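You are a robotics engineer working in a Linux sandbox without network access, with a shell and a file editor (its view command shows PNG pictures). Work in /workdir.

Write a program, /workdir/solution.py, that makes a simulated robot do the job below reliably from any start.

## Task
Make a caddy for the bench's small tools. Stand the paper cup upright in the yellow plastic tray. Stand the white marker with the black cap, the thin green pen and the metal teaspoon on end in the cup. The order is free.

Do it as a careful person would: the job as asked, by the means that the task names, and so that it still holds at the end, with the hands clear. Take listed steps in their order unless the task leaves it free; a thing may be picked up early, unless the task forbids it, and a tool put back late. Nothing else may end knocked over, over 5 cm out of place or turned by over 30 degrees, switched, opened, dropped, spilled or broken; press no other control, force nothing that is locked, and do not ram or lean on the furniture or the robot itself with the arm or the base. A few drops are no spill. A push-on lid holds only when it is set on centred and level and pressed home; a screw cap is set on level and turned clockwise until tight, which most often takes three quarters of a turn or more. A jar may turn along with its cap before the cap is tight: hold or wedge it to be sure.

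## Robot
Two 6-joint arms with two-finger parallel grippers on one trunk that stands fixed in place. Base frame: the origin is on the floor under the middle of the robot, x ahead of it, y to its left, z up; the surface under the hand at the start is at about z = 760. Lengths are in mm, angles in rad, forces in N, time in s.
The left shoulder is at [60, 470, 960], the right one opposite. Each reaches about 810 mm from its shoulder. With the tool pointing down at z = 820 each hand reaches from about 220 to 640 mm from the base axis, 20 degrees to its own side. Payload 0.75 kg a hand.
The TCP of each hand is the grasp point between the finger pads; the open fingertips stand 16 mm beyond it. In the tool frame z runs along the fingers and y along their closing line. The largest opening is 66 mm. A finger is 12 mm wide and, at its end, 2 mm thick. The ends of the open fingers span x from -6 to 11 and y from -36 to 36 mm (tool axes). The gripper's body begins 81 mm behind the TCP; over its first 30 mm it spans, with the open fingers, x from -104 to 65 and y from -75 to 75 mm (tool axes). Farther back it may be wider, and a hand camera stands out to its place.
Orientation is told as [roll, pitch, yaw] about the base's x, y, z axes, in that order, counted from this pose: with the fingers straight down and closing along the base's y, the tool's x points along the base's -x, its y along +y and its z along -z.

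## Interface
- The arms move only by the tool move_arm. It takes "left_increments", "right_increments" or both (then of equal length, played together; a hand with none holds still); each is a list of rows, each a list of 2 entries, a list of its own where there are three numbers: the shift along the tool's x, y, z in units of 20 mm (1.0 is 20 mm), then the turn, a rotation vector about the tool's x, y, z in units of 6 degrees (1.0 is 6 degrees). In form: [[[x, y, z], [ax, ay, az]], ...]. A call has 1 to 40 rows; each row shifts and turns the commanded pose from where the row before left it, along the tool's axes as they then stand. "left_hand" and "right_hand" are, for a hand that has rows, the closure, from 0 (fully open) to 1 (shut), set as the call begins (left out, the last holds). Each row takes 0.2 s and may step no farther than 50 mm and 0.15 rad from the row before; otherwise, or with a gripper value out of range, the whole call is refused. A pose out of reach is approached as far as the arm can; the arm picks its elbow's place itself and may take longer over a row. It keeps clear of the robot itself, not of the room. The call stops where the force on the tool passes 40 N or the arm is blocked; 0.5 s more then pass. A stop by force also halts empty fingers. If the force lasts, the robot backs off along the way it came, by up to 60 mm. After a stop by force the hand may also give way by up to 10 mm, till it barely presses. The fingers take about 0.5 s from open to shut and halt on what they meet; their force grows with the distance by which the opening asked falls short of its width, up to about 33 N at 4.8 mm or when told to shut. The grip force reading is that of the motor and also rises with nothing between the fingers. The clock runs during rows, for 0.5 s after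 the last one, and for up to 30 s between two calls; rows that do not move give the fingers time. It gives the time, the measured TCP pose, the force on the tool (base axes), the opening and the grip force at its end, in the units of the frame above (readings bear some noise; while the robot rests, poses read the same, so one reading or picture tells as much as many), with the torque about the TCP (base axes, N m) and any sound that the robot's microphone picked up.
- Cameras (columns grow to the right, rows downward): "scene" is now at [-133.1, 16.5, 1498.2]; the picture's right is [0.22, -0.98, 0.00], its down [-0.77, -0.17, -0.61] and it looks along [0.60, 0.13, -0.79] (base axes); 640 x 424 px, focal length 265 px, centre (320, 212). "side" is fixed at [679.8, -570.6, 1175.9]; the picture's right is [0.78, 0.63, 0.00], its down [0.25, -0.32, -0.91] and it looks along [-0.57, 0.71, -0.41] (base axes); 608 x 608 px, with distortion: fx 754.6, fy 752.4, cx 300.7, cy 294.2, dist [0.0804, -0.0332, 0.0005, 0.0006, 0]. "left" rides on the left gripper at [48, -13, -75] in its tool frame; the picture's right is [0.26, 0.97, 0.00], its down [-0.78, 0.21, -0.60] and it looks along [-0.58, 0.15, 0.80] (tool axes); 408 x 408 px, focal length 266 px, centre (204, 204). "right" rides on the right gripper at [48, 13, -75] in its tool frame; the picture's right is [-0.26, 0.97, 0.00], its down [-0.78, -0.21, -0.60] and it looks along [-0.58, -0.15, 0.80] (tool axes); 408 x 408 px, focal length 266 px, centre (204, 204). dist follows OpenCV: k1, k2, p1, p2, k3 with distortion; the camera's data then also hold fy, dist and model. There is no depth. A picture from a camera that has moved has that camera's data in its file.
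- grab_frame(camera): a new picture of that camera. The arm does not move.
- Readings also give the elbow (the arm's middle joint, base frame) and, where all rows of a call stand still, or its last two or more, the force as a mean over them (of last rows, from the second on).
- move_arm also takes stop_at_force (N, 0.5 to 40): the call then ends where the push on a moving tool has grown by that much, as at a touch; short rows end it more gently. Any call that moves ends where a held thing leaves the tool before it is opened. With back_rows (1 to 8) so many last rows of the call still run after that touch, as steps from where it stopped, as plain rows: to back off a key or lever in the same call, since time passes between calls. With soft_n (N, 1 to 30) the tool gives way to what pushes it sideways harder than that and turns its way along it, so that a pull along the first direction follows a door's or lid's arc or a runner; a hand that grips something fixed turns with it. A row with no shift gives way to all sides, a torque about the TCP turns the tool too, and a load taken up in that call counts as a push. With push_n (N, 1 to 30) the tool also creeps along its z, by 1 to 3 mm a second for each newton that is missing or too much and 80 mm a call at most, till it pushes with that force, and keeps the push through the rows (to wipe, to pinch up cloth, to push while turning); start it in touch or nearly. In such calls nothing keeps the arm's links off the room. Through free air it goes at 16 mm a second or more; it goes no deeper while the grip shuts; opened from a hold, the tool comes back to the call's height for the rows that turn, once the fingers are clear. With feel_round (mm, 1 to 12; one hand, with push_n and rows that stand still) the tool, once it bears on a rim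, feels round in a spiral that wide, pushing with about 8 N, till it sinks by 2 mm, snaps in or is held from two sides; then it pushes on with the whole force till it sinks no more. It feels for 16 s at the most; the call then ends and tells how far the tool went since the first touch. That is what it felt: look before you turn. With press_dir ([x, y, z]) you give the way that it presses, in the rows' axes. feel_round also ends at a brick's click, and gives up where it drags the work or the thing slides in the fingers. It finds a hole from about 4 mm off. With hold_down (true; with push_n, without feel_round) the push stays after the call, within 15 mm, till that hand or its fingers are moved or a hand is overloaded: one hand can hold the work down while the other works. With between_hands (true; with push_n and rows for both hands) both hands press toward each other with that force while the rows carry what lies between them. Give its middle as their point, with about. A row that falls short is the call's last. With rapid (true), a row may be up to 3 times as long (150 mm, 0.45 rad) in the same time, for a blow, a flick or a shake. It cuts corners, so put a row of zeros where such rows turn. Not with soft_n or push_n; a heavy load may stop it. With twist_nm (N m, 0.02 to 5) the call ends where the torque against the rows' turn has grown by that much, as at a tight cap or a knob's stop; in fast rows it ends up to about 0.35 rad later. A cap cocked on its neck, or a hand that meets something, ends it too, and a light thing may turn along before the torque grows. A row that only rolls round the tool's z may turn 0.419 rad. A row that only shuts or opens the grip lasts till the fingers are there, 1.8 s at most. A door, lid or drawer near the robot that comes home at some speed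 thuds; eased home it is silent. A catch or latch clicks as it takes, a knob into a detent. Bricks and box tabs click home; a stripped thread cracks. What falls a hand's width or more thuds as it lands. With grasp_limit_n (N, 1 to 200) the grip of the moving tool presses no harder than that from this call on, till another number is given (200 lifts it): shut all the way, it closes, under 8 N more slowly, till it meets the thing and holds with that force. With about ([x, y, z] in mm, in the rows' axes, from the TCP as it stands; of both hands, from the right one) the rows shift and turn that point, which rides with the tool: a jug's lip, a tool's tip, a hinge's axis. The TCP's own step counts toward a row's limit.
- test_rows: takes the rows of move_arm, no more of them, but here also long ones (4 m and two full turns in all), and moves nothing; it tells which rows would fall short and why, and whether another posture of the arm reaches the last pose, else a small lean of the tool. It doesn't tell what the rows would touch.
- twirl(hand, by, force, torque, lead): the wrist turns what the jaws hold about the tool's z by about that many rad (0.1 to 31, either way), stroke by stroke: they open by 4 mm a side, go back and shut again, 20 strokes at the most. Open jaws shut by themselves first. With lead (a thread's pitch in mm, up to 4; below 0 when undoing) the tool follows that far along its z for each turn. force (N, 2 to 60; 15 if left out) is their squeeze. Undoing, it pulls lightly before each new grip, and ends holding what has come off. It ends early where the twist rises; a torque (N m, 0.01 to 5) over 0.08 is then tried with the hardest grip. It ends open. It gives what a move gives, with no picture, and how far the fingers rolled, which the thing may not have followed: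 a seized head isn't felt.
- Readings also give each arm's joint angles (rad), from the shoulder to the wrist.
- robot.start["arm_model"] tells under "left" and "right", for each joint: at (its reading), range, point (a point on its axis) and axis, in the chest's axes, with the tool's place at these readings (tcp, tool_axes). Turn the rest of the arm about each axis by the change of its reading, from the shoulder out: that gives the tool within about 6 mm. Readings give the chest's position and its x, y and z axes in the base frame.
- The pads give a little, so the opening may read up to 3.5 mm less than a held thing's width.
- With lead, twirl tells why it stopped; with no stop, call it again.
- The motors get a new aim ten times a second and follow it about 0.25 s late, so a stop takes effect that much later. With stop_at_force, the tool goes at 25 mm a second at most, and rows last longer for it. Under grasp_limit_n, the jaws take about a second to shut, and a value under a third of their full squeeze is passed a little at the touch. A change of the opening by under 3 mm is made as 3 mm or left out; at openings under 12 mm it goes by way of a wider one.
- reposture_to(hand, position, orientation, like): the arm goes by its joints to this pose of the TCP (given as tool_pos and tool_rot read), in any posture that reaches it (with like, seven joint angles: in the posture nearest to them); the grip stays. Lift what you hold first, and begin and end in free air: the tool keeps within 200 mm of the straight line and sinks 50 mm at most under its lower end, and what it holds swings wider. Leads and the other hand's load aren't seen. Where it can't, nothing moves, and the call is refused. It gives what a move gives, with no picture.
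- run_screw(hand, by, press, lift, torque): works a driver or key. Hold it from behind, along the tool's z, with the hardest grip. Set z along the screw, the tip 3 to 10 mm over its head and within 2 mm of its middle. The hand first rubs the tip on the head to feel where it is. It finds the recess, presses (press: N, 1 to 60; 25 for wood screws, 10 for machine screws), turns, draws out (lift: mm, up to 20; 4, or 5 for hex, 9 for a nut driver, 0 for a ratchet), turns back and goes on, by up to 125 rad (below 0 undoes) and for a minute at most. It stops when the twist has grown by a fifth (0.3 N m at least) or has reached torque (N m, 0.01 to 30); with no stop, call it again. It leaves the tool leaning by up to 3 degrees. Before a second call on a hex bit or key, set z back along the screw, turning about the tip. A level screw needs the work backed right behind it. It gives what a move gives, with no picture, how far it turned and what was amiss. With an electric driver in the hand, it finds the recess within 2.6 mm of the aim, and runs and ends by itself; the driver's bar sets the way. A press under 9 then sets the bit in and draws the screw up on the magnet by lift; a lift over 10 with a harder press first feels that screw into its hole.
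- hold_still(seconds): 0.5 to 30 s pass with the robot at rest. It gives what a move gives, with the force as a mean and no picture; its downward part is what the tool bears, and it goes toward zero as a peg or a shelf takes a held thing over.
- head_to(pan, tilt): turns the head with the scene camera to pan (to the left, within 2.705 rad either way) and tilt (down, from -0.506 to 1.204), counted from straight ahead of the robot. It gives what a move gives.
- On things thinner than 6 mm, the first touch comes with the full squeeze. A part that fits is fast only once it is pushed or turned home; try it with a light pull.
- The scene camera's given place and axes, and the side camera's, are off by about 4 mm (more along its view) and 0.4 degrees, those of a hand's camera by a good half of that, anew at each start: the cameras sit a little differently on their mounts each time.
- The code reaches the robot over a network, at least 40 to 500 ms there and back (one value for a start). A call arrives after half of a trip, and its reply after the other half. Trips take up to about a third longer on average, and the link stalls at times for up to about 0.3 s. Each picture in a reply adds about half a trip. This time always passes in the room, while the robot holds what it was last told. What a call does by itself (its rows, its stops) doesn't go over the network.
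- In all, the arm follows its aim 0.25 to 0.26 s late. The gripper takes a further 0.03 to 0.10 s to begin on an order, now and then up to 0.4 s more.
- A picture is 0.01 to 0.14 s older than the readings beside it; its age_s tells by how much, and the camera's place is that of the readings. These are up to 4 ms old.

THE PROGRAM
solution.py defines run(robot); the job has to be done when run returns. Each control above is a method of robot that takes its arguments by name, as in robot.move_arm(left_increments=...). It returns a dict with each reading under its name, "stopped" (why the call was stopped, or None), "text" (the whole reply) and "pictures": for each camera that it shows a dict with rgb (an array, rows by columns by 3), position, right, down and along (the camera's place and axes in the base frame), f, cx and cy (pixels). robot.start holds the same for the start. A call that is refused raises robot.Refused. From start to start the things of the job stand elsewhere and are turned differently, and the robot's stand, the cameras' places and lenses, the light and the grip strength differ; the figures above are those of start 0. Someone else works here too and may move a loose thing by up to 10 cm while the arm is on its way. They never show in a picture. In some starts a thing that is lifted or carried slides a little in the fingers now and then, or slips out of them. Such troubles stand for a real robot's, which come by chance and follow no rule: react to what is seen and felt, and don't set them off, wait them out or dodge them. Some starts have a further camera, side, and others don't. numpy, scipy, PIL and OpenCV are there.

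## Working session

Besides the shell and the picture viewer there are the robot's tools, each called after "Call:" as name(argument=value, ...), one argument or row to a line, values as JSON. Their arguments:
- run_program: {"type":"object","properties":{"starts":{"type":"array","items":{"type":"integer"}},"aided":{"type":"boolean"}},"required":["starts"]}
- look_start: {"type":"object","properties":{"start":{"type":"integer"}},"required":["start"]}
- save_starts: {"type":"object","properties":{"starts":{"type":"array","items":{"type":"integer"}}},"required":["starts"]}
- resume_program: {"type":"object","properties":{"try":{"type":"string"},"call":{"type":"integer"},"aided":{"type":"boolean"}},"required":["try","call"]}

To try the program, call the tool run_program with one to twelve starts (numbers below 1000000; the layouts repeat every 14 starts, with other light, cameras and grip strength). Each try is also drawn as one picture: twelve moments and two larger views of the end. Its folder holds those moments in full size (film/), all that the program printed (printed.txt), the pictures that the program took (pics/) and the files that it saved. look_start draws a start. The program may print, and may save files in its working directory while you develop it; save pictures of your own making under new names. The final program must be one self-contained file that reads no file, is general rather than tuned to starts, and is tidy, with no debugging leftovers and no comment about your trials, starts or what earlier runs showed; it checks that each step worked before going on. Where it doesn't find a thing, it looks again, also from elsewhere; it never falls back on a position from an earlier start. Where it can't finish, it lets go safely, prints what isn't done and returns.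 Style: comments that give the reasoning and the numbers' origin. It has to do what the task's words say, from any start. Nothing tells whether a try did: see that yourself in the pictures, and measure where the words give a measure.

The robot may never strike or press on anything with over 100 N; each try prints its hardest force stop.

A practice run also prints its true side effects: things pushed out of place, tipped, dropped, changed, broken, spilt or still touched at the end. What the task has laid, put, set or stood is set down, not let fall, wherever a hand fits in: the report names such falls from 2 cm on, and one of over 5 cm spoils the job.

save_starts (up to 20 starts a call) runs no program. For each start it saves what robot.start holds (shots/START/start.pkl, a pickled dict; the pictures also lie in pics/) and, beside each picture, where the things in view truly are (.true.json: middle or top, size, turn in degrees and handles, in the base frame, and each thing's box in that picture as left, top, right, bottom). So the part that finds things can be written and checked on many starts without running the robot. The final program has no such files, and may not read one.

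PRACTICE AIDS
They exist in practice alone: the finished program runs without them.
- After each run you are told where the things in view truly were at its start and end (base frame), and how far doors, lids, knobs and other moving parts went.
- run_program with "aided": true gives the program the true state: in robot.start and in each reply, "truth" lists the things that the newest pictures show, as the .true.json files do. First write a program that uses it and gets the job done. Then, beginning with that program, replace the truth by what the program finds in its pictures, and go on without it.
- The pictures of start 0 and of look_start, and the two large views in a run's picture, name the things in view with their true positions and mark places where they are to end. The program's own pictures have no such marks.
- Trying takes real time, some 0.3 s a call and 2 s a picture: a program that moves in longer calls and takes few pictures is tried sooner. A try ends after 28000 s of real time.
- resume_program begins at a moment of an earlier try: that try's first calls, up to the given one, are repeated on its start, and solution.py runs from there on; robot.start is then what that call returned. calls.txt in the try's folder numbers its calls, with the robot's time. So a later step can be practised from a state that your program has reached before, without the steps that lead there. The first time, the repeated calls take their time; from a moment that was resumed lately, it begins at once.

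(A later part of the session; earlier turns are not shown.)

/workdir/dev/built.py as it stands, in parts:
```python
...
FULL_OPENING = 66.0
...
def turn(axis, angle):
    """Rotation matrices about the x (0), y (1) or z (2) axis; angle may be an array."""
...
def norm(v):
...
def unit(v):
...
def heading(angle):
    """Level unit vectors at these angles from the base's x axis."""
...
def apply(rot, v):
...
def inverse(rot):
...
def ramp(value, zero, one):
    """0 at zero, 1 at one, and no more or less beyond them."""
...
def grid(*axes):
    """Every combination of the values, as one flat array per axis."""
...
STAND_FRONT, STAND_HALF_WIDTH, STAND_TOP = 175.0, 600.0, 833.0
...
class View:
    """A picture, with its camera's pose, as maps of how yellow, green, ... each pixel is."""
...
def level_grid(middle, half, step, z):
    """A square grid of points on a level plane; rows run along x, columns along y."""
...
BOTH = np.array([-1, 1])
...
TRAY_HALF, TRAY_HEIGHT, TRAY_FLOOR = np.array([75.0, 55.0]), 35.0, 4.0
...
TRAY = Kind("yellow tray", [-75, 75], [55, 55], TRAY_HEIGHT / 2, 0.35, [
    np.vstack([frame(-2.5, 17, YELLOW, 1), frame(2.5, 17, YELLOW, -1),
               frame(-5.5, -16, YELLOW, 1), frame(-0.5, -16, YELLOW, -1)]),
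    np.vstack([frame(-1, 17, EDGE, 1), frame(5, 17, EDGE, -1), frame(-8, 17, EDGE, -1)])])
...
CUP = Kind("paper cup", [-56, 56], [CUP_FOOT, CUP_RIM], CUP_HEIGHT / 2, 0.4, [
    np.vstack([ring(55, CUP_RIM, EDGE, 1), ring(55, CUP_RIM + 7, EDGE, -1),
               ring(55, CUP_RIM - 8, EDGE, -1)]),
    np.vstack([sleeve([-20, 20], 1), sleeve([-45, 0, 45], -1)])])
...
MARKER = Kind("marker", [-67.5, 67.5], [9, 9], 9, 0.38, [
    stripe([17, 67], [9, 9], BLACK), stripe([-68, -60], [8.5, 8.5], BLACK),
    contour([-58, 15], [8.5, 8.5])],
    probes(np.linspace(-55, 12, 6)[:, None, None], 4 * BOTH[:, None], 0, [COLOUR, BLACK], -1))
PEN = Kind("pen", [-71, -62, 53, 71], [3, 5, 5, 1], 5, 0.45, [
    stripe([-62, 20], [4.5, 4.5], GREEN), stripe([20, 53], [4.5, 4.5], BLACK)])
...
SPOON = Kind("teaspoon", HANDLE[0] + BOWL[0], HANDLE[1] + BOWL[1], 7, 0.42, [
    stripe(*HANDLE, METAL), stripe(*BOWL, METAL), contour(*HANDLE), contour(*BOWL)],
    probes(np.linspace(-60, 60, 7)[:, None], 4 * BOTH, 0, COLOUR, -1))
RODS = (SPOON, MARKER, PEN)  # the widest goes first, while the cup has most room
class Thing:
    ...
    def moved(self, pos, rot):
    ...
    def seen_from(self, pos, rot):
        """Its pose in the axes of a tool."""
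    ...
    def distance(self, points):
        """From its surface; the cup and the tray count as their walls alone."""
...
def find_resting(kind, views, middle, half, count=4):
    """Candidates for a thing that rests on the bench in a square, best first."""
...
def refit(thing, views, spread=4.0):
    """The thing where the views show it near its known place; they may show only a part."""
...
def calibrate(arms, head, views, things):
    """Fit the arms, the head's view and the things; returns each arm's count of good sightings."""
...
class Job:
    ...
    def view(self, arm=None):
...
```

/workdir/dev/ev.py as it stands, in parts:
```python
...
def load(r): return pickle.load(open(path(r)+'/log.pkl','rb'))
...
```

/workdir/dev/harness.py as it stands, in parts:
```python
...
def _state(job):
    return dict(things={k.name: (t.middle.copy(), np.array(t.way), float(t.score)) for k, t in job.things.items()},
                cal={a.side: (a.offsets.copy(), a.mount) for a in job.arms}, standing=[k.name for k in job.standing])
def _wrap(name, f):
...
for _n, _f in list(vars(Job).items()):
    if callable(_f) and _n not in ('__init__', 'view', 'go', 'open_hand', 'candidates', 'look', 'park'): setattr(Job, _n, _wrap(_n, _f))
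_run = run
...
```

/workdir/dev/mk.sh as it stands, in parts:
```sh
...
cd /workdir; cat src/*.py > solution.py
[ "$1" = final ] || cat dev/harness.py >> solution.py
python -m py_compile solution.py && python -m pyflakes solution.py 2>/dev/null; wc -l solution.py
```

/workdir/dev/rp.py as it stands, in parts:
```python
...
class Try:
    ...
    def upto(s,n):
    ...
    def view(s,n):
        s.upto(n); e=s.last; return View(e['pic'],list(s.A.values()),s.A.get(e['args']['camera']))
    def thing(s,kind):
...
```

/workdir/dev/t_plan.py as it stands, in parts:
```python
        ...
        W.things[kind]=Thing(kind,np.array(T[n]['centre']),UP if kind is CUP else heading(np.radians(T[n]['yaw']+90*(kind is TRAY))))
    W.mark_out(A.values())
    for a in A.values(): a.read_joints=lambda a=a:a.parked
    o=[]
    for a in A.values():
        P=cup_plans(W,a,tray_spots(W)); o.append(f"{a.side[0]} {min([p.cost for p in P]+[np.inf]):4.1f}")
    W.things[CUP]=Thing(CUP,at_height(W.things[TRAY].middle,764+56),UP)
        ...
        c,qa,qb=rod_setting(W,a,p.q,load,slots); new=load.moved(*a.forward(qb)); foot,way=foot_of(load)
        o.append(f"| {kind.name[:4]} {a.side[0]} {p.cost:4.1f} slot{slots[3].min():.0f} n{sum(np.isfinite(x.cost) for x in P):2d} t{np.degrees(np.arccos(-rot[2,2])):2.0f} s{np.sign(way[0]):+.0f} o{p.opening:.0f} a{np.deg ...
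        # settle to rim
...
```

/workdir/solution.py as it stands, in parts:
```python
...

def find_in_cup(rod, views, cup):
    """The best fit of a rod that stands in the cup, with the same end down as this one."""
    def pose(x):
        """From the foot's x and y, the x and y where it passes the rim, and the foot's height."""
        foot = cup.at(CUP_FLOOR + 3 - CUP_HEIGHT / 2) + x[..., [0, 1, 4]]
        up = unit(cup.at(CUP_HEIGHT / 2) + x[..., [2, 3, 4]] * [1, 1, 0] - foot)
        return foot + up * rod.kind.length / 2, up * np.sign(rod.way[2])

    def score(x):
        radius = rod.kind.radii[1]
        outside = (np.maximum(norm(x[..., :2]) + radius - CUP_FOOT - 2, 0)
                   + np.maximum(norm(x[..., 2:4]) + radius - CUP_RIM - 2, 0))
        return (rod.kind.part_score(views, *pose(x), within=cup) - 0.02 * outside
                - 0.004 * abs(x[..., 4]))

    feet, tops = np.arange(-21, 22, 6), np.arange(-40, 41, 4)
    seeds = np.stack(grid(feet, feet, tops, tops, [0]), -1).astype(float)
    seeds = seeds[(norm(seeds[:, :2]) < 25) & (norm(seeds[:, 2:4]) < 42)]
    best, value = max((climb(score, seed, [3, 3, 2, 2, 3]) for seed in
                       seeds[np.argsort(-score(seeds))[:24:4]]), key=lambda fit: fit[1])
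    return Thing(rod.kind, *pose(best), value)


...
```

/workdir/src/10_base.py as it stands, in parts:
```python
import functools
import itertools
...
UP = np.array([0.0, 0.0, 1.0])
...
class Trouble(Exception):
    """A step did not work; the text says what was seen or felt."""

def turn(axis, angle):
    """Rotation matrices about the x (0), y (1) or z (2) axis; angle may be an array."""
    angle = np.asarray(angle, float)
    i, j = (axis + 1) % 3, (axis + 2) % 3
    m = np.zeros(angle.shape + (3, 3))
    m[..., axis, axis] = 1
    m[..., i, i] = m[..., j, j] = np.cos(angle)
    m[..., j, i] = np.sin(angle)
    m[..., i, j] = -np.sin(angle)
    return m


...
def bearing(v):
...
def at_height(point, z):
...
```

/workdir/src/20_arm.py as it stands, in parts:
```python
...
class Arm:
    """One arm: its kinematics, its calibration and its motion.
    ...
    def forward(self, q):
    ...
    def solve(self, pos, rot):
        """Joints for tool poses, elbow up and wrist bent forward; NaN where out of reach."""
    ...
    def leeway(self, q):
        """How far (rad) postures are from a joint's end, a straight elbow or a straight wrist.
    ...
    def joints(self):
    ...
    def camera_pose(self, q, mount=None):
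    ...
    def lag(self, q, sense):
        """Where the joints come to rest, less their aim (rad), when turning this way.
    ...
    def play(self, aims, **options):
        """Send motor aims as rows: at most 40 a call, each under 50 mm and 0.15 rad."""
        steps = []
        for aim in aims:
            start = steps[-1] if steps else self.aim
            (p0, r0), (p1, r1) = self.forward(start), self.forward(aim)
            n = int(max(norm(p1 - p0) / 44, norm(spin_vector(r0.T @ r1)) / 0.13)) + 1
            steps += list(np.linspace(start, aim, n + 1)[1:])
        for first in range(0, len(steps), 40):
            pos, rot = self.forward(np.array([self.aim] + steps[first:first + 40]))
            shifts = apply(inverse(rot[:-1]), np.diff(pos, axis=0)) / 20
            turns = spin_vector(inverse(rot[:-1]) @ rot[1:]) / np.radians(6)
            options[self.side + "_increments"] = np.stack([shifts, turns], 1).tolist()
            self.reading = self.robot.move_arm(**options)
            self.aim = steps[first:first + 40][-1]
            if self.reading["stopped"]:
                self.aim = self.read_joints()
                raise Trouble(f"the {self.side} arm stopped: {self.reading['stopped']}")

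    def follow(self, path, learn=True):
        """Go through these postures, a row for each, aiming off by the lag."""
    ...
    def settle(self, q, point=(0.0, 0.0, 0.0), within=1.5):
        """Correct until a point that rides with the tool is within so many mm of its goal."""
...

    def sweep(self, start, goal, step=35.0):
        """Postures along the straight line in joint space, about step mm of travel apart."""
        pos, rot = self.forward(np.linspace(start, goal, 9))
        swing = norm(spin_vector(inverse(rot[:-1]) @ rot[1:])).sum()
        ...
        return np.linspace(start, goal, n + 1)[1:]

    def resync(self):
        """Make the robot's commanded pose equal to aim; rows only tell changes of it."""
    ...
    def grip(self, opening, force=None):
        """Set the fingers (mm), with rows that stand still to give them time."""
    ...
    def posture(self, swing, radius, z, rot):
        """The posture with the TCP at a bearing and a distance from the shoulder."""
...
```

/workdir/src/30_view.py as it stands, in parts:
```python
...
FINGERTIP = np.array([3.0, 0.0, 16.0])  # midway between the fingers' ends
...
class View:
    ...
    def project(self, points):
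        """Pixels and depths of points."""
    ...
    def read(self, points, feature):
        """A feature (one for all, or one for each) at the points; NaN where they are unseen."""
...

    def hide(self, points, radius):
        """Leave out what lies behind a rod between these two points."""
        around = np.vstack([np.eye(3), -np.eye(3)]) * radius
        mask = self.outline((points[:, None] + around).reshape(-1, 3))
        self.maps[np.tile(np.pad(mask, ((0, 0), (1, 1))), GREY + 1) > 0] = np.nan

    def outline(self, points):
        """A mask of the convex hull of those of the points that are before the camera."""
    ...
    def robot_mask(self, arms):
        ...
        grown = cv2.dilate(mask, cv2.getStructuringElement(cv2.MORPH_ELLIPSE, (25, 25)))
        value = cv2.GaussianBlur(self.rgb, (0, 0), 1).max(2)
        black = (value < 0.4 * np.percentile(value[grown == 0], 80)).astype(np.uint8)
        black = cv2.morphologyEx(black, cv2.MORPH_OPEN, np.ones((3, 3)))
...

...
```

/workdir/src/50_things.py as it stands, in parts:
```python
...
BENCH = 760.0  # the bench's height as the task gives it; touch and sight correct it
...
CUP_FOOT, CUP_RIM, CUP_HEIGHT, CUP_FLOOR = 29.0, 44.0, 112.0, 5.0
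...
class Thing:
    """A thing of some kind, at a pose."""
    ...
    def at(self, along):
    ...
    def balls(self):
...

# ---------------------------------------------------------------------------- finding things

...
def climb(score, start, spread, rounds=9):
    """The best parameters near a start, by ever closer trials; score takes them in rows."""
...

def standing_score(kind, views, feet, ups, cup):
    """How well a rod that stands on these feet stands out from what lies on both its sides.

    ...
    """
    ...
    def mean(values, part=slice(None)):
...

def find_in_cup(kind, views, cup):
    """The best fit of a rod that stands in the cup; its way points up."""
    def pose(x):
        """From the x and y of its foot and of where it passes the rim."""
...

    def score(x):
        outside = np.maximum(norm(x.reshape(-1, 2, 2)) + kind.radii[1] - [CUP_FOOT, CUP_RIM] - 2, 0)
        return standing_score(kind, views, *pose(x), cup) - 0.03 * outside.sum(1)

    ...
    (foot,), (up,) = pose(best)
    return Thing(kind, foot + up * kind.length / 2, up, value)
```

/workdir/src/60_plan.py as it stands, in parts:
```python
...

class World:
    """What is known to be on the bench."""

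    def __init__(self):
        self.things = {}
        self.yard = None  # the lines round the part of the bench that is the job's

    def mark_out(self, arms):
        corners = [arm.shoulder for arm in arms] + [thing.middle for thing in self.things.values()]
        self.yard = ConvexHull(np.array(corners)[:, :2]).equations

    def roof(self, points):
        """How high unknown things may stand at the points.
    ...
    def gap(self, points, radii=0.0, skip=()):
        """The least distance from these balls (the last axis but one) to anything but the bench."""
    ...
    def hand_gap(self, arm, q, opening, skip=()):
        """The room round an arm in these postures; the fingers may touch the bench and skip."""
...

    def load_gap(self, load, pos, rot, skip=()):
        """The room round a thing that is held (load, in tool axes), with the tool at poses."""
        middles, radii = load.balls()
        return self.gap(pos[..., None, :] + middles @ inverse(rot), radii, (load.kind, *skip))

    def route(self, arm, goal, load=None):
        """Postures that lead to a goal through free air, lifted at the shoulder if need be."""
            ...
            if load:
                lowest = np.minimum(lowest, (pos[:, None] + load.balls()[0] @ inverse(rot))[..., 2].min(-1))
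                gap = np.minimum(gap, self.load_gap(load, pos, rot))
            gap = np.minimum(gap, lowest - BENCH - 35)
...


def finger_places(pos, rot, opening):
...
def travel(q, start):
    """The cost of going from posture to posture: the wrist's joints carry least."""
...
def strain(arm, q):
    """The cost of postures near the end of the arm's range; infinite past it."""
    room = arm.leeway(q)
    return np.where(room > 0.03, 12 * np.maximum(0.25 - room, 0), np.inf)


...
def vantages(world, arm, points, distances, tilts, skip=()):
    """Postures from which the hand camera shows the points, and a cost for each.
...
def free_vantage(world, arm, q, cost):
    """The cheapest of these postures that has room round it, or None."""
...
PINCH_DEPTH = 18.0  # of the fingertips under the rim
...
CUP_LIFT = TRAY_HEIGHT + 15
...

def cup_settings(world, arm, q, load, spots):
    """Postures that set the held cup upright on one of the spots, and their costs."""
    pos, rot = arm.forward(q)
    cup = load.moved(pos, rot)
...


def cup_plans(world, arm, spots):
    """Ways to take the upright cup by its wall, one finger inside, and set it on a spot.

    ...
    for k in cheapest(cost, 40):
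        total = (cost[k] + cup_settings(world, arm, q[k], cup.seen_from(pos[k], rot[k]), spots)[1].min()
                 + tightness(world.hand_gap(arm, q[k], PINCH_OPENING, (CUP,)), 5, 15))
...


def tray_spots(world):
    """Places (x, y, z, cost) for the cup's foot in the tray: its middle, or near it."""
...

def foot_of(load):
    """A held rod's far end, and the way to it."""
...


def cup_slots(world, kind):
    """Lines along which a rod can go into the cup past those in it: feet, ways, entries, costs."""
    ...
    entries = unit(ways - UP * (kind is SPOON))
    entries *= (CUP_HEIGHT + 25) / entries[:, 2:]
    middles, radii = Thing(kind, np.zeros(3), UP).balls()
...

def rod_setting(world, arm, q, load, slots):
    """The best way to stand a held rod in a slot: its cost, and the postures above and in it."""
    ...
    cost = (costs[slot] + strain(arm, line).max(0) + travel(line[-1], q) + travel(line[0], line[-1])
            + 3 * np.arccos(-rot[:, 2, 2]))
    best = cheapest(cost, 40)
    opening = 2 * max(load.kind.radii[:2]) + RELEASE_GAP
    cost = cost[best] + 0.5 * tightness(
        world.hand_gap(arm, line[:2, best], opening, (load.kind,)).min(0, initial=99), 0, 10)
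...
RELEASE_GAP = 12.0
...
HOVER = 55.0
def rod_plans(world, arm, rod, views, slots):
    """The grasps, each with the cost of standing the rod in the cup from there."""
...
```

View /workdir/v/a.png

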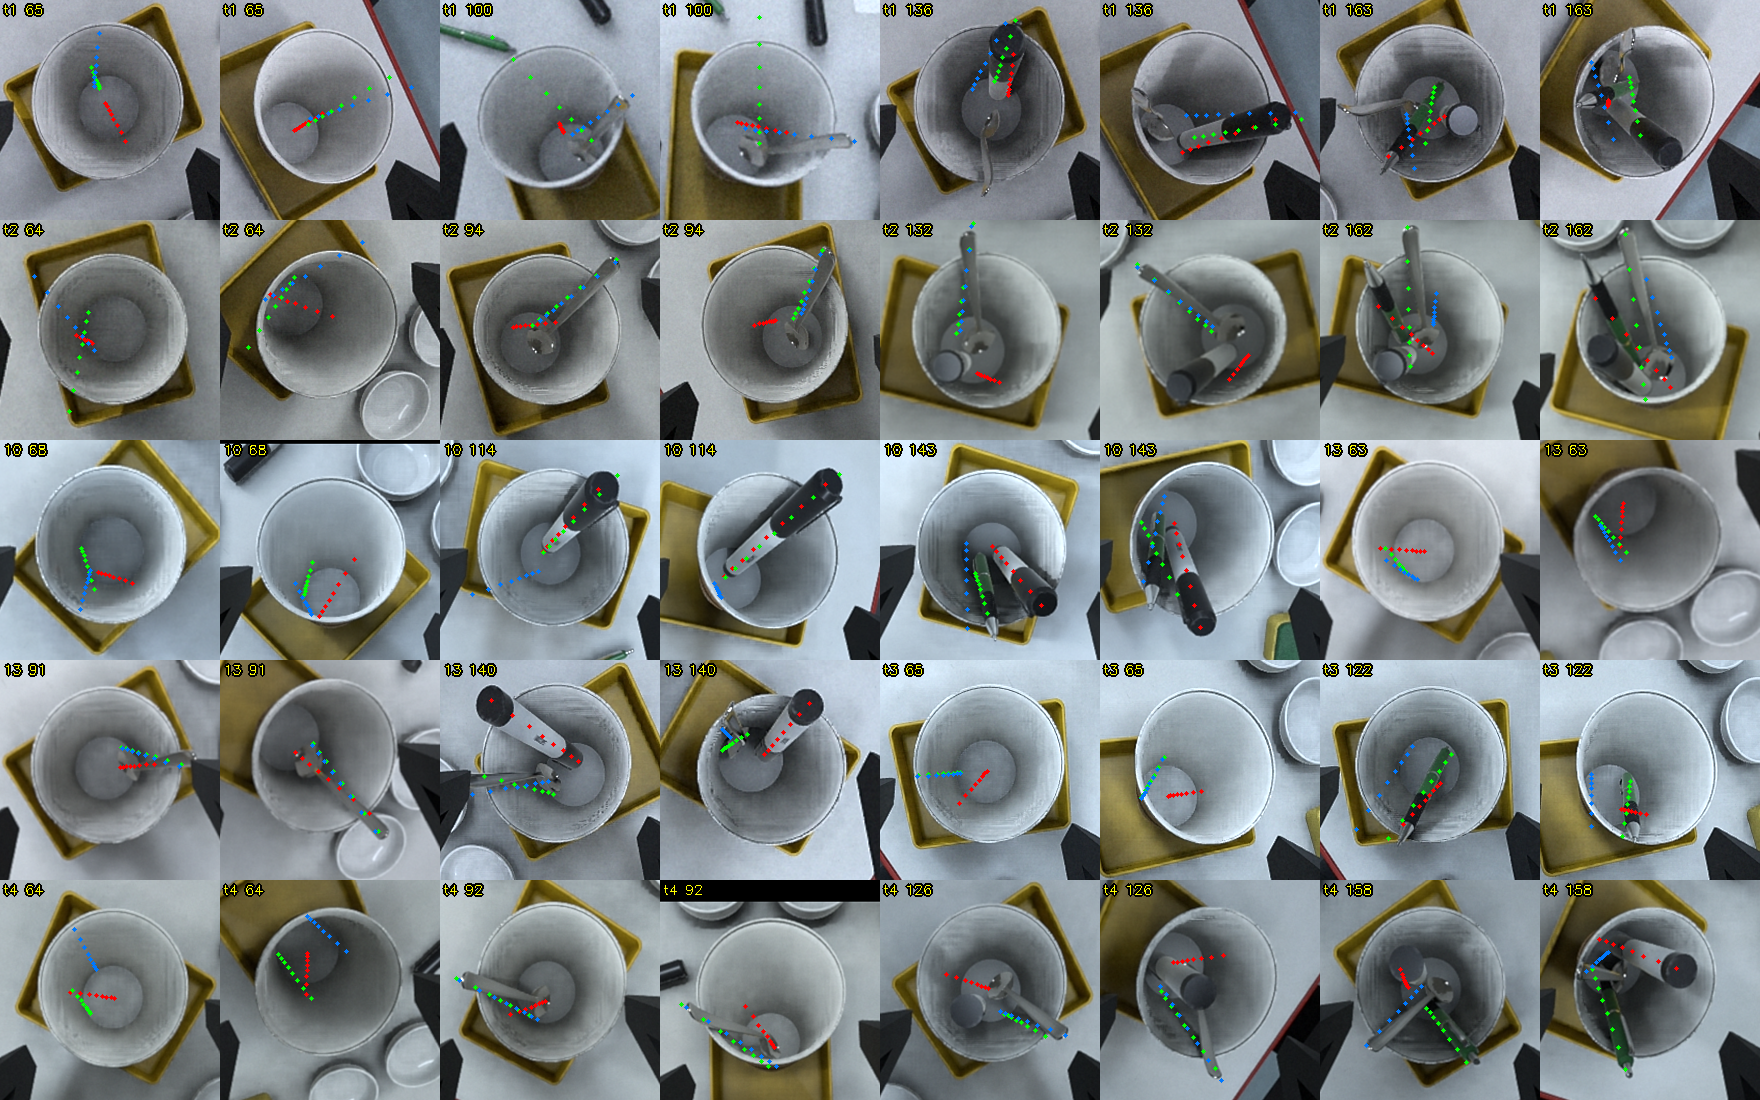

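```bash
cd /workdir; python - <<'E'
p='src/20_arm.py'; s=open(p).read()
s=s.replace('''    def sweep(self, start''','''    def nudge(self, shift):
        """A small move that goes on from the last one, with no new allowance for the lag."""
        pos, rot = self.pose
        self.play([self.aim + np.nan_to_num(self.solve(pos + shift, rot) - self.joints)] * 2)

    def sweep(self, start''')
open(p,'w').write(s)

p='src/30_view.py'; s=open(p).read()
s=s.replace('''    def hide(self, points, radius):
        """Leave out what lies behind a rod between these two points."""
        around = np.vstack([np.eye(3), -np.eye(3)]) * radius
        mask = self.outline((points[:, None] + around).reshape(-1, 3))
        self.maps''','''    def hide(self, middles, radii):
        """Leave out what lies behind a thing that is made of these balls."""
        around = heading(np.arange(12) * np.pi / 6)
        mask = self.outline((middles[:, None] + radii[:, None, None] * around).reshape(-1, 3))
        self.maps''')
s=s.replace('''        value = cv2.GaussianBlur(self.rgb, (0, 0), 1).max(2)
''','''        if self.owner.opening < FULL_OPENING - 6:  # then their sliders are in the picture, too
            grown[len(grown) * 2 // 5:] = 1
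        value = cv2.GaussianBlur(self.rgb, (0, 0), 1).max(2)
''')
open(p,'w').write(s)

p='src/50_things.py'; s=open(p).read()
s=s.replace('''def standing_score(''','''def find_propped(flat, views):
    """A thing that was taken to lie flat, fitted again with any height and slope.

    The first view fixes the plane in which it lies; the others tell where in that plane.
    """
    slide, rise, slope = grid(np.arange(-30, 31, 5), np.arange(0, 61, 5),
                              np.radians(np.arange(-40, 41, 5)))
    rays = views[0].place - flat.at(slide)
    seeds = np.c_[flat.at(slide) + rays * (rise / rays[:, 2])[:, None],
                  flat.way * np.cos(slope)[:, None] + unit(rays) * np.sin(slope)[:, None]]

    def score(x):
        lowest = x[:, 2] - abs(unit(x[:, 3:])[:, 2]) * flat.kind.length / 2
        return flat.kind.score(views, x[:, :3], unit(x[:, 3:])) - ramp(lowest, BENCH, BENCH - 30)

    best, value = climb(score, seeds[score(seeds).argmax()], [2, 2, 3, 0.03, 0.03, 0.05], 12)
    return Thing(flat.kind, best[:3], unit(best[3:]), value)


def find_held(load, pos, rot, view, befores):
    """A held rod's pose (tool axes), from where the head's view differs from earlier ones.

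    Between flat fingers it can only swing about their closing line and slide along itself.
    """
    change = np.full(view.free.shape, np.inf)
    for before in befores:
        ratio = cv2.GaussianBlur(np.log((view.rgb + 15) / (before.rgb + 15)), (0, 0), 0.6)
        ratio -= np.median(ratio[view.free & before.free], 0)
        change = np.minimum(change, np.where(before.free, abs(ratio).max(2), np.inf))
    change = np.where(view.free & np.isfinite(change), np.tanh(change / 0.2), np.nan)
    foot, way = foot_of(load)
    reach = (foot - FINGERTIP) @ way
    pivot = foot - reach * way
    back = np.r_[-13, -7, np.linspace(3, reach - 25, 14)]  # from the foot; the first two are past it
    half = np.interp((load.kind.length / 2 - back) * (way @ load.way), load.kind.stations, load.kind.radii)

    def pose(x):
        swing = turn(1, x[..., 0])
        return pivot + apply(swing, load.middle - pivot + x[..., 1:2] * way), apply(swing, way)

    def score(x):
        """x: the swing, the slide, and how far the head sees the hand from where it is read."""
        middles, ways = (v @ rot.T for v in pose(x))
        across = unit(np.cross(ways, view.place - pos))[:, None]
        axis = (pos + middles)[:, None] + (load.kind.length / 2 - back)[:, None] * ways[:, None]
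        offsets = np.multiply.outer([0, -1, 1], half + 6)[:, None] + x[:, 2:]
        pixels = view.project(axis + offsets[..., None] * across)[0]
        on, *beside = ndimage.map_coordinates(change, np.moveaxis(pixels, -1, 0)[::-1], order=1)
        standing_out = np.nan_to_num(on - np.fmin(*beside), nan=0.15)
        return (standing_out[:, 2:].mean(1) + 0.3 * (standing_out[:, 2:4] - standing_out[:, :2]).mean(1)
                - (x[:, 1] / 100) ** 2 - (x[:, 2] / 20) ** 2)

    seeds = np.stack(grid(np.radians(np.arange(-60, 61, 1.5)), np.arange(-40, 41, 4), [-3, 0, 3]), 1)
    best, value = climb(score, seeds[score(seeds).argmax()], [0.02, 2, 1.5])
    middle, found_way = pose(best)
    return Thing(load.kind, middle, found_way * (way @ load.way), value)


def standing_score(''')
s=s.replace('''def find_in_cup(kind, views, cup):
    """The best fit of a rod that stands in the cup; its way points up."""
''','''def find_in_cup(rod, views, cup):
    """The best fit of a rod that was let go in the cup at this pose."""
    kind, upward = rod.kind, np.sign(rod.way[2])
    expected = rod.at((cup.at(CUP_HEIGHT / 2) - rod.middle)[2] / rod.way[2]) - cup.middle

''')
s=s.replace('''        return standing_score(kind, views, *pose(x), cup) - 0.03 * outside.sum(1)''','''        # Its foot may slide anywhere, but its top mostly stays on its side of the rim.
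        strayed = ramp(norm(x[:, 2:] - expected[:2]), 12, 45)
        return standing_score(kind, views, *pose(x), cup) - 0.03 * outside.sum(1) - 0.2 * strayed''')
s=s.replace("return Thing(kind, foot + up * kind.length / 2, up, value)","return Thing(kind, foot + up * kind.length / 2, up * upward, value)")
# foot_of belongs with the things
q='src/60_plan.py'; t=open(q).read()
a=t.index("def foot_of("); b=t.index("def cup_slots(")
s=s.replace("# ---------------------------------------------------------------------------- finding things", t[a:b]+"# ---------------------------------------------------------------------------- finding things")
t=t[:a]+t[b:]
open(p,'w').write(s)

t=t.replace('''    """The cost of postures near the end of the arm's range; infinite past it."""
    room = arm.leeway(q)
    return np.where(room > 0.03, 12 * np.maximum(0.25 - room, 0), np.inf)''','''    """The cost of postures near the end of the arm's range; infinite past it."""
    room = arm.leeway(q)
    cost = 12 * np.maximum(0.25 - room, 0) + 14 * np.maximum(BENT_ELBOW - q[..., 2], 0)
    return np.where(room > 0.03, cost, np.inf)''')
t=t.replace('''class World:''','''# With the elbow straighter than this (rad), the joints' friction alone reads as 30 to 40 N on
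# the tool, and may stop the arm.
BENT_ELBOW = 1.1


class World:''')
t=t.replace('''        self.yard = None ''','''        self.eye = None  # the head camera's place
        self.yard = None ''')
t=t.replace('''    def load_gap(self, load, pos, rot, skip=()):
        """The room round a thing that is held (load, in tool axes), with the tool at poses."""
        middles, radii = load.balls()
        return self.gap(pos[..., None, :] + middles @ inverse(rot), radii, (load.kind, *skip))
''','''    def load_gap(self, load, pos, rot):
        """The room round a held thing (load, in tool axes), should it swing by 15 degrees."""
        middles, radii = load.balls()
        radii = radii + 0.26 * norm(middles - FINGERTIP)
        middles = pos[..., None, :] + middles @ inverse(rot)
        return np.minimum(self.gap(middles, radii, (load.kind,)),
                          (middles[..., 2] - radii).min(-1) - BENCH - 35)
''')
t=t.replace('''                lowest = np.minimum(lowest, (pos[:, None] + load.balls()[0] @ inverse(rot))[..., 2].min(-1))
''','')
t=t.replace("entries *= (CUP_HEIGHT + 25) / entries[:, 2:]","entries *= (CUP_HEIGHT + 45) / entries[:, 2:]")
t=t.replace('''            + 3 * np.arccos(-rot[:, 2, 2]))''','''            + 3 * np.arccos(-rot[:, 2, 2]))
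    # Over the cup, the head has to see the rod past the hand, and from the side of its swing.
    side_on = abs((unit(world.eye - pos - entries[slot]) * rot[:, :, 1]).sum(1))
    cost += 50 * np.maximum(0.5 - side_on, 0)''')
open(q,'w').write(t)
p='dev/t_plan.py'; s=open(p).read()
s=s.replace("    W.mark_out(A.values())\n","    W.mark_out(A.values()); W.eye=np.array(D['start']['pictures']['scene']['position'])\n").replace("""l{np.degrees(np.arccos(abs(new.way[2]))):2.0f}\"""","""v{abs(unit(W.eye-a.forward(qa)[0])@a.forward(qa)[1][:,1]):.2f} e{min(p.q[2],qa[2],qb[2]):.1f}\"""").replace(" slot{slots[3].min():.0f}","").replace(" o{p.opening:.0f}",""); open(p,'w').write(s)
E
python dev/t_plan.py
```

```text
t0 l 18.2 r  8.3 | teas r 13.7 n16 t 0 s+1 a 73 v0.74 e1.1 | mark l 30.4 n10 t15 s-1 a 79 v0.58 e1.9 | pen l 19.5 n14 t15 s-1 a 78 v0.78 e1.5 1
t1 l  5.5 r  inf | teas r 19.3 n14 t30 s-1 a 69 v0.58 e0.9 | mark l 22.3 n20 t15 s+1 a 68 v0.58 e1.5 | pen l 19.6 n16 t15 s-1 a 69 v0.56 e1.9 1
t2 l  inf r  9.2 | teas r 13.4 n12 t15 s+1 a 74 v0.57 e1.2 | mark l 23.2 n18 t15 s+1 a 78 v0.65 e1.1 | pen l 24.0 n28 t15 s+1 a 67 v0.79 e0.9 1
t3 l  8.8 r  inf | teas r 15.6 n12 t15 s-1 a 74 v0.51 e1.0 | mark l 22.5 n22 t15 s+1 a 68 v0.67 e1.7 | pen l 18.8 n22 t15 s+1 a 78 v0.46 e2.1 1
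t4 l  9.0 r  4.9 | teas r 12.1 n 8 t 0 s+1 a 73 v0.73 e1.3 | mark l 24.0 n16 t15 s-1 a 79 v0.55 e2.0 | pen l 15.9 n16 t15 s+1 a 83 v0.77 e1.6 1
t5 l  4.7 r 21.2 | teas r 16.8 n12 t15 s-1 a 76 v0.53 e1.0 | mark l 23.3 n18 t 0 s+1 a 83 v0.71 e1.8 | pen l 16.7 n16 t15 s+1 a 78 v0.50 e2.0 1
t6 l  4.1 r  inf | teas r 24.8 n12 t 0 s+1 a 81 v0.51 e0.7 | mark l 23.9 n18 t 0 s+1 a 86 v0.68 e2.1 | pen l 22.1 n12 t15 s+1 a 85 v0.74 e2.0 1
t7 l  3.5 r  inf | teas l 12.8 n 8 t15 s-1 a 60 v0.65 e1.4 | mark l 24.6 n 6 t15 s+1 a 77 v0.89 e2.0 | pen l 20.6 n 4 t 0 s+1 a 81 v0.49 e1.7 1
t8 l  5.8 r 31.1 | teas l 19.1 n12 t 0 s+1 a 71 v0.50 e1.5 | mark l 23.7 n22 t15 s-1 a 68 v0.59 e1.3 | pen l 18.0 n19 t15 s-1 a 70 v0.57 e1.9 1
t9 l  7.7 r  inf | teas r 18.8 n14 t30 s-1 a 69 v0.56 e1.0 | mark l 22.4 n10 t 0 s+1 a 83 v0.67 e1.9 | pen l 18.8 n14 t 0 s+1 a 83 v0.55 e2.1 1
10 l  5.3 r  inf | teas l 13.4 n12 t15 s+1 a 60 v0.55 e1.1 | mark l 23.9 n12 t15 s+1 a 83 v0.89 e1.6 | pen l 18.6 n24 t15 s-1 a 69 v0.60 e1.0 1
11 l  4.3 r 24.1 | teas l 12.3 n20 t15 s-1 a 57 v0.49 e1.5 | mark l 23.8 n16 t15 s+1 a 79 v0.84 e1.9 | pen l 20.3 n18 t15 s+1 a 65 v0.78 e1.6 1
12 l  6.3 r  4.5 | teas r 12.8 n 6 t 0 s+1 a 73 v0.64 e1.2 | mark l 24.4 n22 t15 s-1 a 70 v0.52 e2.0 | pen l 19.4 n12 t15 s+1 a 84 v0.55 e1.7 1
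13 l  inf r  5.6 | teas r 13.0 n12 t15 s-1 a 60 v0.77 e1.3 | mark l 26.3 n16 t15 s-1 a 72 v0.84 e1.3 | pen l 20.4 n20 t15 s+1 a 65 v0.83 e1.2 1
```

```bash
cd /workdir; cat > src/70_job.py <<'E'


# ---------------------------------------------------------------------------- the job

SURVEY_VIEWS = 8
ATTEMPTS = 7  # at each thing


def landmarks(thing):
    """The points that a picture of a thing has to show."""
    if thing.kind is CUP:
        return np.vstack([thing.at(CUP_HEIGHT / 2) + 50 * heading(np.arange(8) * np.pi / 4),
                          thing.middle])
    if thing.kind is TRAY:
        x, y, z = grid(BOTH * TRAY_HALF[0], BOTH * TRAY_HALF[1], [TRAY_HEIGHT / 2])
        return thing.middle + np.c_[x, y, z] @ turn(2, bearing(thing.way)).T
    return thing.at(np.linspace(-80, 80, 5))


class Job:
    def __init__(self, robot):
        self.robot = robot
        self.arms = [Arm(robot, side) for side in ("left", "right")]
        self.calibrated = []  # the arms that may be used
        self.world = World()
        self.things = self.world.things
        self.lost = {}  # where things that are missing were last known to be
        self.done = []  # the kinds of thing that were seen to be where they belong
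        self.views = []  # the latest pictures of the bench
        self.head_seat = np.zeros(3), np.eye(3)  # the head camera's error, in its own axes
        self.bare_view = None  # the head's view with the arms parked
        self.cup_seen_by = None
        self.working = None  # the arm that is out of its parking place
        self.clear = None  # its last posture in free air
        self.grasps = []  # the plans that were tried, the latest last
        self.load = None  # what it holds, in tool axes

    # -- moving and looking

    def view(self, arm=None):
        camera = arm.side if arm else "scene"
        view = View(self.robot.grab_frame(camera=camera)["pictures"][camera], self.arms, arm)
        if not arm:
            shift, swing = self.head_seat
            view.place, view.axes = view.place + view.axes @ shift, view.axes @ swing
        return view

    def park(self):
        if self.working:
            self.go(self.working, self.working.parked)
            self.working = self.clear = None

    def go(self, arm, q):
        """Take an arm to a posture; one arm is out at a time, so they cannot meet."""
        if self.working is not arm:
            self.park()
        self.working, self.clear = arm, None
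        for last in (False, False, True):
            path = self.world.route(arm, q, self.load)
            try:
                arm.follow(path)
                break
            except Trouble:
                # Only a stop that a stretched arm's own friction explains is worth going on from.
                if last or arm.joints[2] > BENT_ELBOW or self.dropped():
                    raise
        self.clear = q

    def look(self, arm, points, distances=(190, 230, 280), tilts=(0, 10, 20, 32), near=None,
             apart=(), skip=()):
        """A picture of the points from above, taken near a posture or apart from other views."""
        q, cost = vantages(self.world, arm, points, distances, tilts, skip)
        places = arm.camera_pose(q)[0]
        cost += (norm(places - points.mean(0)) / 40
                 + travel(q, arm.joints if near is None else near))
        for view in apart:
            cost += 0.2 * np.maximum(120 - norm((places - view.place)[:, :2]), 0)
        q = free_vantage(self.world, arm, q, cost)
        if q is None:
            raise Trouble(f"the {arm.side} hand cannot look at {np.round(points.mean(0))}")
        self.go(arm, q)
        if arm.opening < FULL_OPENING - 4:
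            arm.grip(FULL_OPENING)
        return self.view(arm)

    # -- getting to know the bench

    def get_bearings(self):
        for arm in self.arms:
            arm.resync()
            drawn_in = arm.posture(arm.joints[0], 330, arm.shoulder[2] + 80, arm.pose[1])
            arm.follow(np.vstack([arm.sweep(arm.joints, drawn_in), arm.sweep(drawn_in, arm.parked)]))
        self.bare_view = head = self.overview()
        self.world.eye = head.place
        self.views = [view for arm in self.arms for view in self.survey(arm)]
        place, axes = head.place, head.axes
        counts = calibrate(self.arms, head, self.views, list(self.things.values()))
        self.head_seat = (head.place - place) @ axes, axes.T @ head.axes
        self.calibrated = [arm for arm, count in zip(self.arms, counts) if count >= 5]
        self.take_stock(self.views)
        return counts

    def overview(self):
        """Find the things roughly with the head, turning it if the tray is not in view."""
        pan, tilt = self.robot.start["head pan, tilt"]
        for turned in (0, 0.6, -0.6):
            if turned:
                self.robot.head_to(pan=pan + turned, tilt=tilt)
            view = self.view()
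            tray = find_resting(TRAY, [view], 550 * heading(pan + turned), 480)[0]
            if tray.score > 0.4 * TRAY.least:
                self.things[TRAY] = tray
                self.take_stock([view])
                return view
        raise Trouble("the yellow tray is nowhere to be seen")

    def take_stock(self, views):
        """Note each thing that the views show well enough to have a closer look."""
        for kind in (CUP, PEN, MARKER, SPOON):
            found = self.best_fit(kind, views, self.things[TRAY].middle, 420)
            if found.score > 0.8 * kind.least:
                self.things[kind] = found
        self.world.mark_out(self.arms)

    def best_fit(self, kind, views, middle, half):
        """A thing's likeliest place in a square, but for those that are another rod's."""
        others = [rod for rod in self.things.values() if kind in RODS and rod.kind in RODS
                  and rod.kind is not kind and rod.score > rod.kind.least]
        for thing in find_resting(kind, views, middle, half, 6):
            taken = any(np.median(rod.distance(thing.balls()[0])) < 4 for rod in others)
            if thing.middle[0] > STAND_FRONT and not taken:
                return thing
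        return Thing(kind, middle, UP)

    def survey(self, arm):
        """Pictures of the things from postures as unlike as can be, for the calibration."""
        options = []
        for thing in self.things.values():
            q, cost = vantages(self.world, arm, thing.middle[None], [270, 340], [0, 15, 30], (CUP,))
            q = q[cost < 5][::3]
            # Until the calibration is done, a hand may be 30 mm from where it is read.
            lowest = finger_places(*arm.forward(q), FULL_OPENING)[..., 2].min(-1)
            options.append(q[(lowest > BENCH + CUP_HEIGHT + 45)
                             & (self.world.hand_gap(arm, q, FULL_OPENING) > 45)])
        chosen = []
        for q in itertools.islice(itertools.cycle([q for q in options if len(q)]), SURVEY_VIEWS):
            unlike = [norm((q - other) * [2, 2, 2, 1, 1.5, 0.4]) for other in chosen]
            chosen.append(q[np.min(unlike or [-travel(q, arm.joints)], 0).argmax()])
        views = []
        while chosen:
            self.go(arm, chosen.pop(travel(np.array(chosen), arm.joints).argmin()))
            views.append(self.view(arm))
        return views

    # -- keeping track of the things

    def lose(self, kind):
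        self.lost[kind] = at_height(self.things.pop(kind).middle, BENCH)
        return Trouble(f"the {kind.name} is not where it was expected")

    def locate(self, kind, arm, near=None):
        """Look at a resting thing closely, following it if it has been moved."""
        for _ in range(3):
            known = self.things[kind]
            self.views = [self.look(arm, landmarks(known), near=near, skip=(kind,))]
            self.things[kind] = seen = self.best_fit(kind, self.views, known.middle, 140)
            if seen.score < 0.5 * kind.least:
                self.things[kind] = known
                raise self.lose(kind)
            if norm((seen.middle - known.middle)[:2]) < 25:
                break
        # What has fallen or been pushed may lie on something, which one view cannot tell.
        if kind in RODS and (kind in self.lost or seen.score < 1.15 * kind.least):
            self.views.append(self.look(arm, landmarks(seen), apart=self.views))
            propped = find_propped(seen, self.views)
            seen.score = max(propped.score, refit(seen, self.views).score)
            if propped.at(BOTH * kind.length / 2)[:, 2].max() > BENCH + kind.height + 8:
                self.things[kind] = seen = propped
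        if seen.score < 0.85 * kind.least:
            raise self.lose(kind)

    def search(self, kind):
        """Look for a thing where it was lost, where the head suggests, and then all round."""
        last = self.lost.setdefault(kind, at_height(self.world.centre, BENCH))
        self.park()
        hint = self.best_fit(kind, [self.view()], last, 420)
        spots = level_grid(last, 450, 150, BENCH).reshape(-1, 3)
        spots = spots[np.argsort(norm(spots - last))]
        spots = spots[(spots[:, 0] > STAND_FRONT + 30) & (self.world.roof(spots) < BENCH + 80)]
        for spot in [hint.middle] * int(hint.score > 0.7 * kind.least) + list(spots):
            for arm in sorted(self.calibrated, key=lambda arm: norm(arm.shoulder - spot)):
                try:
                    patch = spot + 70 * heading(np.arange(6) * np.pi / 3)
                    view = self.look(arm, patch, (280, 330), skip=(CUP,))
                except Trouble:
                    continue
                self.things[kind] = self.best_fit(kind, [view], spot, 180)
                if self.things[kind].score > 0.6 * kind.least:
                    with contextlib.suppress(Trouble):
                        return self.locate(kind, arm)
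                self.things.pop(kind, None)
                break
        raise NotFound(f"the {kind.name} cannot be found")

    def confirm(self, kind, view):
        """Make sure that nobody has moved a thing while the hand was on its way."""
        known = self.things[kind]
        seen = refit(known, [view])
        if seen.score < 0.5 * kind.least or norm(seen.middle - known.middle) > 10:
            raise Trouble(f"the {kind.name} has been moved")
        return seen

    def inspect_cup(self, arm):
        """Look at the cup from three sides; note whether it is in the tray, and what is in it."""
        rods = [self.things[kind] for kind in (MARKER, PEN, SPOON) if kind in self.things]
        cup = self.things[CUP]
        rods = [rod for rod in rods if abs(rod.way[2]) > 0.7]
        views = []
        for _ in range(3 if rods else 2):
            rim = cup.at(CUP_HEIGHT / 2 + 10) + 58 * heading(np.arange(8) * np.pi / 4)
            views.append(self.look(arm, rim, (190, 230), (15, 25, 35), apart=views, skip=(CUP,)))
        self.cup_seen_by = arm
        self.things[CUP] = cup = refit(cup, views, 8)
        if cup.score < 0.7 * CUP.least:
            self.done = []
            raise self.lose(CUP)
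        for rod in rods:
            self.things[rod.kind] = rod = find_in_cup(rod, views, cup)
            for view in views:
                view.hide(*rod.balls())
        for view in views:
            view.hide(*cup.balls())
        self.things[TRAY] = tray = refit(self.things[TRAY], views)

    # -- taking and letting go

    def plan(self, kind, arms):
        if kind is CUP:
            plans = [plan for arm in arms for plan in cup_plans(self.world, arm)]
        else:
            slots = cup_slots(self.world, kind)
            plans = [plan for arm in arms
                     for plan in rod_plans(self.world, arm, self.things[kind], self.views, slots)]
        for plan, tried in itertools.product(plans, self.grasps):
            plan.cost += 2 * (plan.arm is tried.arm and travel(plan.q, tried.q) < 0.3)
        plan = min(plans, key=lambda plan: plan.cost, default=None)
        if plan is None or not np.isfinite(plan.cost):
            raise Trouble(f"there is no way to take the {kind.name} to its place")
        return plan

    def reach_for(self, kind):
        """Bring a hand over a thing. That hand's own camera has measured it and its goal."""
        for needed in {TRAY, kind} - set(self.things):
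            self.search(needed)
        plan = self.plan(kind, self.calibrated)
        arm = plan.arm
        if kind is CUP:
            self.locate(TRAY, arm)
        elif self.cup_seen_by is not arm:
            self.inspect_cup(arm)
        self.locate(kind, arm, plan.q)
        plan = self.plan(kind, [arm])
        pos, rot = arm.forward(plan.q)
        self.go(arm, arm.solve(pos - plan.way_in, rot))
        arm.grip(plan.opening)
        self.confirm(kind, self.view(arm))
        self.grasps.append(plan)
        return arm, pos, rot

    def dropped(self):
        """Fingers that are shut on nothing read 0; on the cup's wall they read 2 mm or more."""
        return self.load is not None and self.working.opening < 1

    def check_grip(self):
        if self.dropped():
            raise Trouble(f"the {self.load.kind.name} is not in the hand")

    def let_go(self, arm, opening):
        self.things[self.load.kind] = self.load.moved(*arm.pose)
        self.load = None
        arm.grip(opening)

    def back_off(self):
        """After trouble: get the hand into free air, and put back what it still holds."""
        arm = self.working
        if self.dropped():
            kind = self.load.kind
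            self.let_go(arm, self.grasps[-1].opening)
            self.lose(kind)
        if self.clear is not None:
            if not self.load and arm.opening < self.grasps[-1].opening - 4 if self.grasps else False:
                arm.grip(self.grasps[-1].opening)
            arm.slide(*arm.forward(self.clear), step=8)
        if self.load:
            plan = self.grasps[-1]
            pos, rot = arm.forward(plan.q)
            self.go(arm, arm.solve(pos - plan.way_in, rot))
            arm.slide(pos + 3 * UP, rot, step=6)
            self.let_go(arm, plan.opening)
            arm.slide(pos - plan.way_in, rot)

    # -- the cup

    def move_cup(self):
        arm, pos, rot = self.reach_for(CUP)
        arm.slide(pos, rot, step=8)
        arm.settle(self.grasps[-1].q)
        self.view(arm)
        self.load = self.things[CUP].seen_from(*arm.pose)
        arm.grip(0, force=10)
        self.check_grip()
        down, cost = cup_settings(self.world, arm, arm.joints, self.load)
        goal, goal_rot = arm.forward(down[cost.argmin()])
        self.clear = None
        arm.slide(pos + UP * CUP_LIFT, rot, step=8)
        arm.slide(goal + UP * (CUP_LIFT - TRAY_FLOOR), goal_rot)
        self.clear = arm.joints
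        self.check_grip()
        self.view(arm)
        self.view()
        arm.slide(goal + UP * 6, goal_rot, step=8)
        arm.slide(goal, goal_rot, step=3)
        self.let_go(arm, 20)
        self.things[CUP] = Thing(CUP, at_height(self.things[CUP].middle, BENCH + TRAY_FLOOR + CUP.height), UP)
        arm.slide(goal + UP * (PINCH_DEPTH + 30), goal_rot, step=8)
        self.inspect_cup(arm)
        self.done.append(CUP)

    # -- the rods

    def touch_bench(self, arm, pos, rot):
        """Lower the fingertips by 2 mm steps until they stall; that presses with under 10 N."""
        arm.slide(pos + 13 * UP, rot, step=8)
        arm.settle(arm.solve(pos + 13 * UP, rot))
        arm.slide(pos + 5 * UP, rot, step=4, learn=False)
        arm.nudge(-2 * UP)
        expected = arm.pose[0][2]
        while expected > pos[2] - 8 and arm.pose[0][2] < expected + 2.2:
            arm.nudge(-2 * UP)
            expected = min(expected, arm.pose[0][2] + 2) - 2

    def measure_load(self, arm, before):
        return find_held(self.load, *arm.pose, self.view(), [before, self.bare_view])

    def stand_rod(self, kind):
        arm, pos, rot = self.reach_for(kind)
        if (pos + rot @ FINGERTIP)[2] < BENCH + 4:
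            self.touch_bench(arm, pos, rot)
        else:
            arm.slide(pos, rot, step=6)
            arm.settle(self.grasps[-1].q)
        self.view(arm)
        now, now_rot = arm.pose
        self.load = self.things[kind].seen_from(at_height(now, pos[2]), now_rot)
        self.load.middle[1], self.load.way = 0, unit(self.load.way * [1, 0, 1])
        arm.grip(0, force=200)
        self.check_grip()
        arm.slide(now + UP * HOVER, rot, step=8)
        self.check_grip()
        before = self.view()
        slots = cup_slots(self.world, kind)
        for _ in range(3):
            cost, above, inside = rod_setting(self.world, arm, arm.joints, self.load, slots)
            if above is None:
                raise Trouble(f"the {kind.name} is held so that it cannot be stood in the cup")
            self.go(arm, above)
            arm.settle(above, foot_of(self.load)[0], 2.5)
            self.check_grip()
            seen = self.measure_load(arm, before)
            if seen.score < 0.3 or norm(foot_of(seen)[0] - foot_of(self.load)[0]) < 12:
                break
            self.load = seen
        arm.slide(*arm.forward(inside), step=7)
        self.let_go(arm, arm.opening + RELEASE_GAP)
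        pos, rot = arm.pose
        arm.slide(pos - 25 * rot[:, 2] + 15 * UP, rot, step=8)
        arm.slide(pos - 30 * rot[:, 2] + 50 * UP, rot)
        self.inspect_cup(arm)
        self.done.append(kind)

    def work(self):
        attempts = dict.fromkeys((CUP, *RODS), ATTEMPTS)
        while True:
            waiting = [kind for kind in (RODS if CUP in self.done else [CUP])
                       if kind not in self.done and attempts[kind] > 0]
            if not waiting:
                return
            kind = waiting[0]
            attempts[kind] -= 1
            try:
                self.move_cup() if kind is CUP else self.stand_rod(kind)
            except Trouble as trouble:
                print(trouble)
                if isinstance(trouble, NotFound):
                    attempts[kind] = 0
                self.back_off()


def run(robot):
    job = Job(robot)
    job.get_bearings()
    job.work()
    job.park()
E
python - <<'E'
p='src/10_base.py'; s=open(p).read()
s=s.replace("import functools","import contextlib\nimport functools").replace('''def turn(axis''','''class NotFound(Trouble):
    """A thing was searched for everywhere."""


def turn(axis''')
open(p,'w').write(s)
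p='src/60_plan.py'; s=open(p).read()
s=s.replace("def cup_settings(world, arm, q, load, spots):","def cup_settings(world, arm, q, load):").replace('''    """Postures that set the held cup upright on one of the spots, and their costs."""
''','''    """Postures that set the held cup upright in the tray, and their costs."""
    spots = tray_spots(world)
''').replace("def cup_plans(world, arm, spots):","def cup_plans(world, arm):").replace("rot[k]), spots)","rot[k]))")
s=s.replace('''        self.yard = ConvexHull(np.array(corners)[:, :2]).equations
''','''        self.yard = ConvexHull(np.array(corners)[:, :2]).equations
        self.centre = self.things[TRAY].middle
''')
open(p,'w').write(s)
p='src/20_arm.py'; s=open(p).read()
s=s.replace('''{self.reading['stopped']}")''','''{self.reading['stopped'].split(':')[1].split(';')[0].split('(')[0]}")''')
open(p,'w').write(s)
p='dev/harness.py'; s=open(p).read()
s=s.replace("standing=[k.name for k in job.standing]","done=[k.name for k in job.done], head=job.head_seat, load=job.load and (job.load.kind.name, job.load.middle.copy(), job.load.way.copy())").replace("'open_hand', 'candidates', 'look', 'park'","'best_fit', 'look', 'park', 'dropped', 'lose'")
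open(p,'w').write(s)
p='dev/rp.py'; s=open(p).read()
s=s.replace("""s.upto(n); e=s.last; return View(e['pic'],list(s.A.values()),s.A.get(e['args']['camera']))""","""s.upto(n); e=s.last; v=View(e['pic'],list(s.A.values()),s.A.get(e['args']['camera']))
        h=[e for e in s.ev if 'state' in e][-1]['state'].get('head')
        if h and not v.owner: v.place,v.axes=v.place+v.axes@h[0],v.axes@h[1]
        return v""")
open(p,'w').write(s)
E
sed -i 's/cup_plans(W,a,tray_spots(W))/cup_plans(W,a)/' dev/t_plan.py; sh dev/mk.sh
```

```text
1686 solution.py
```

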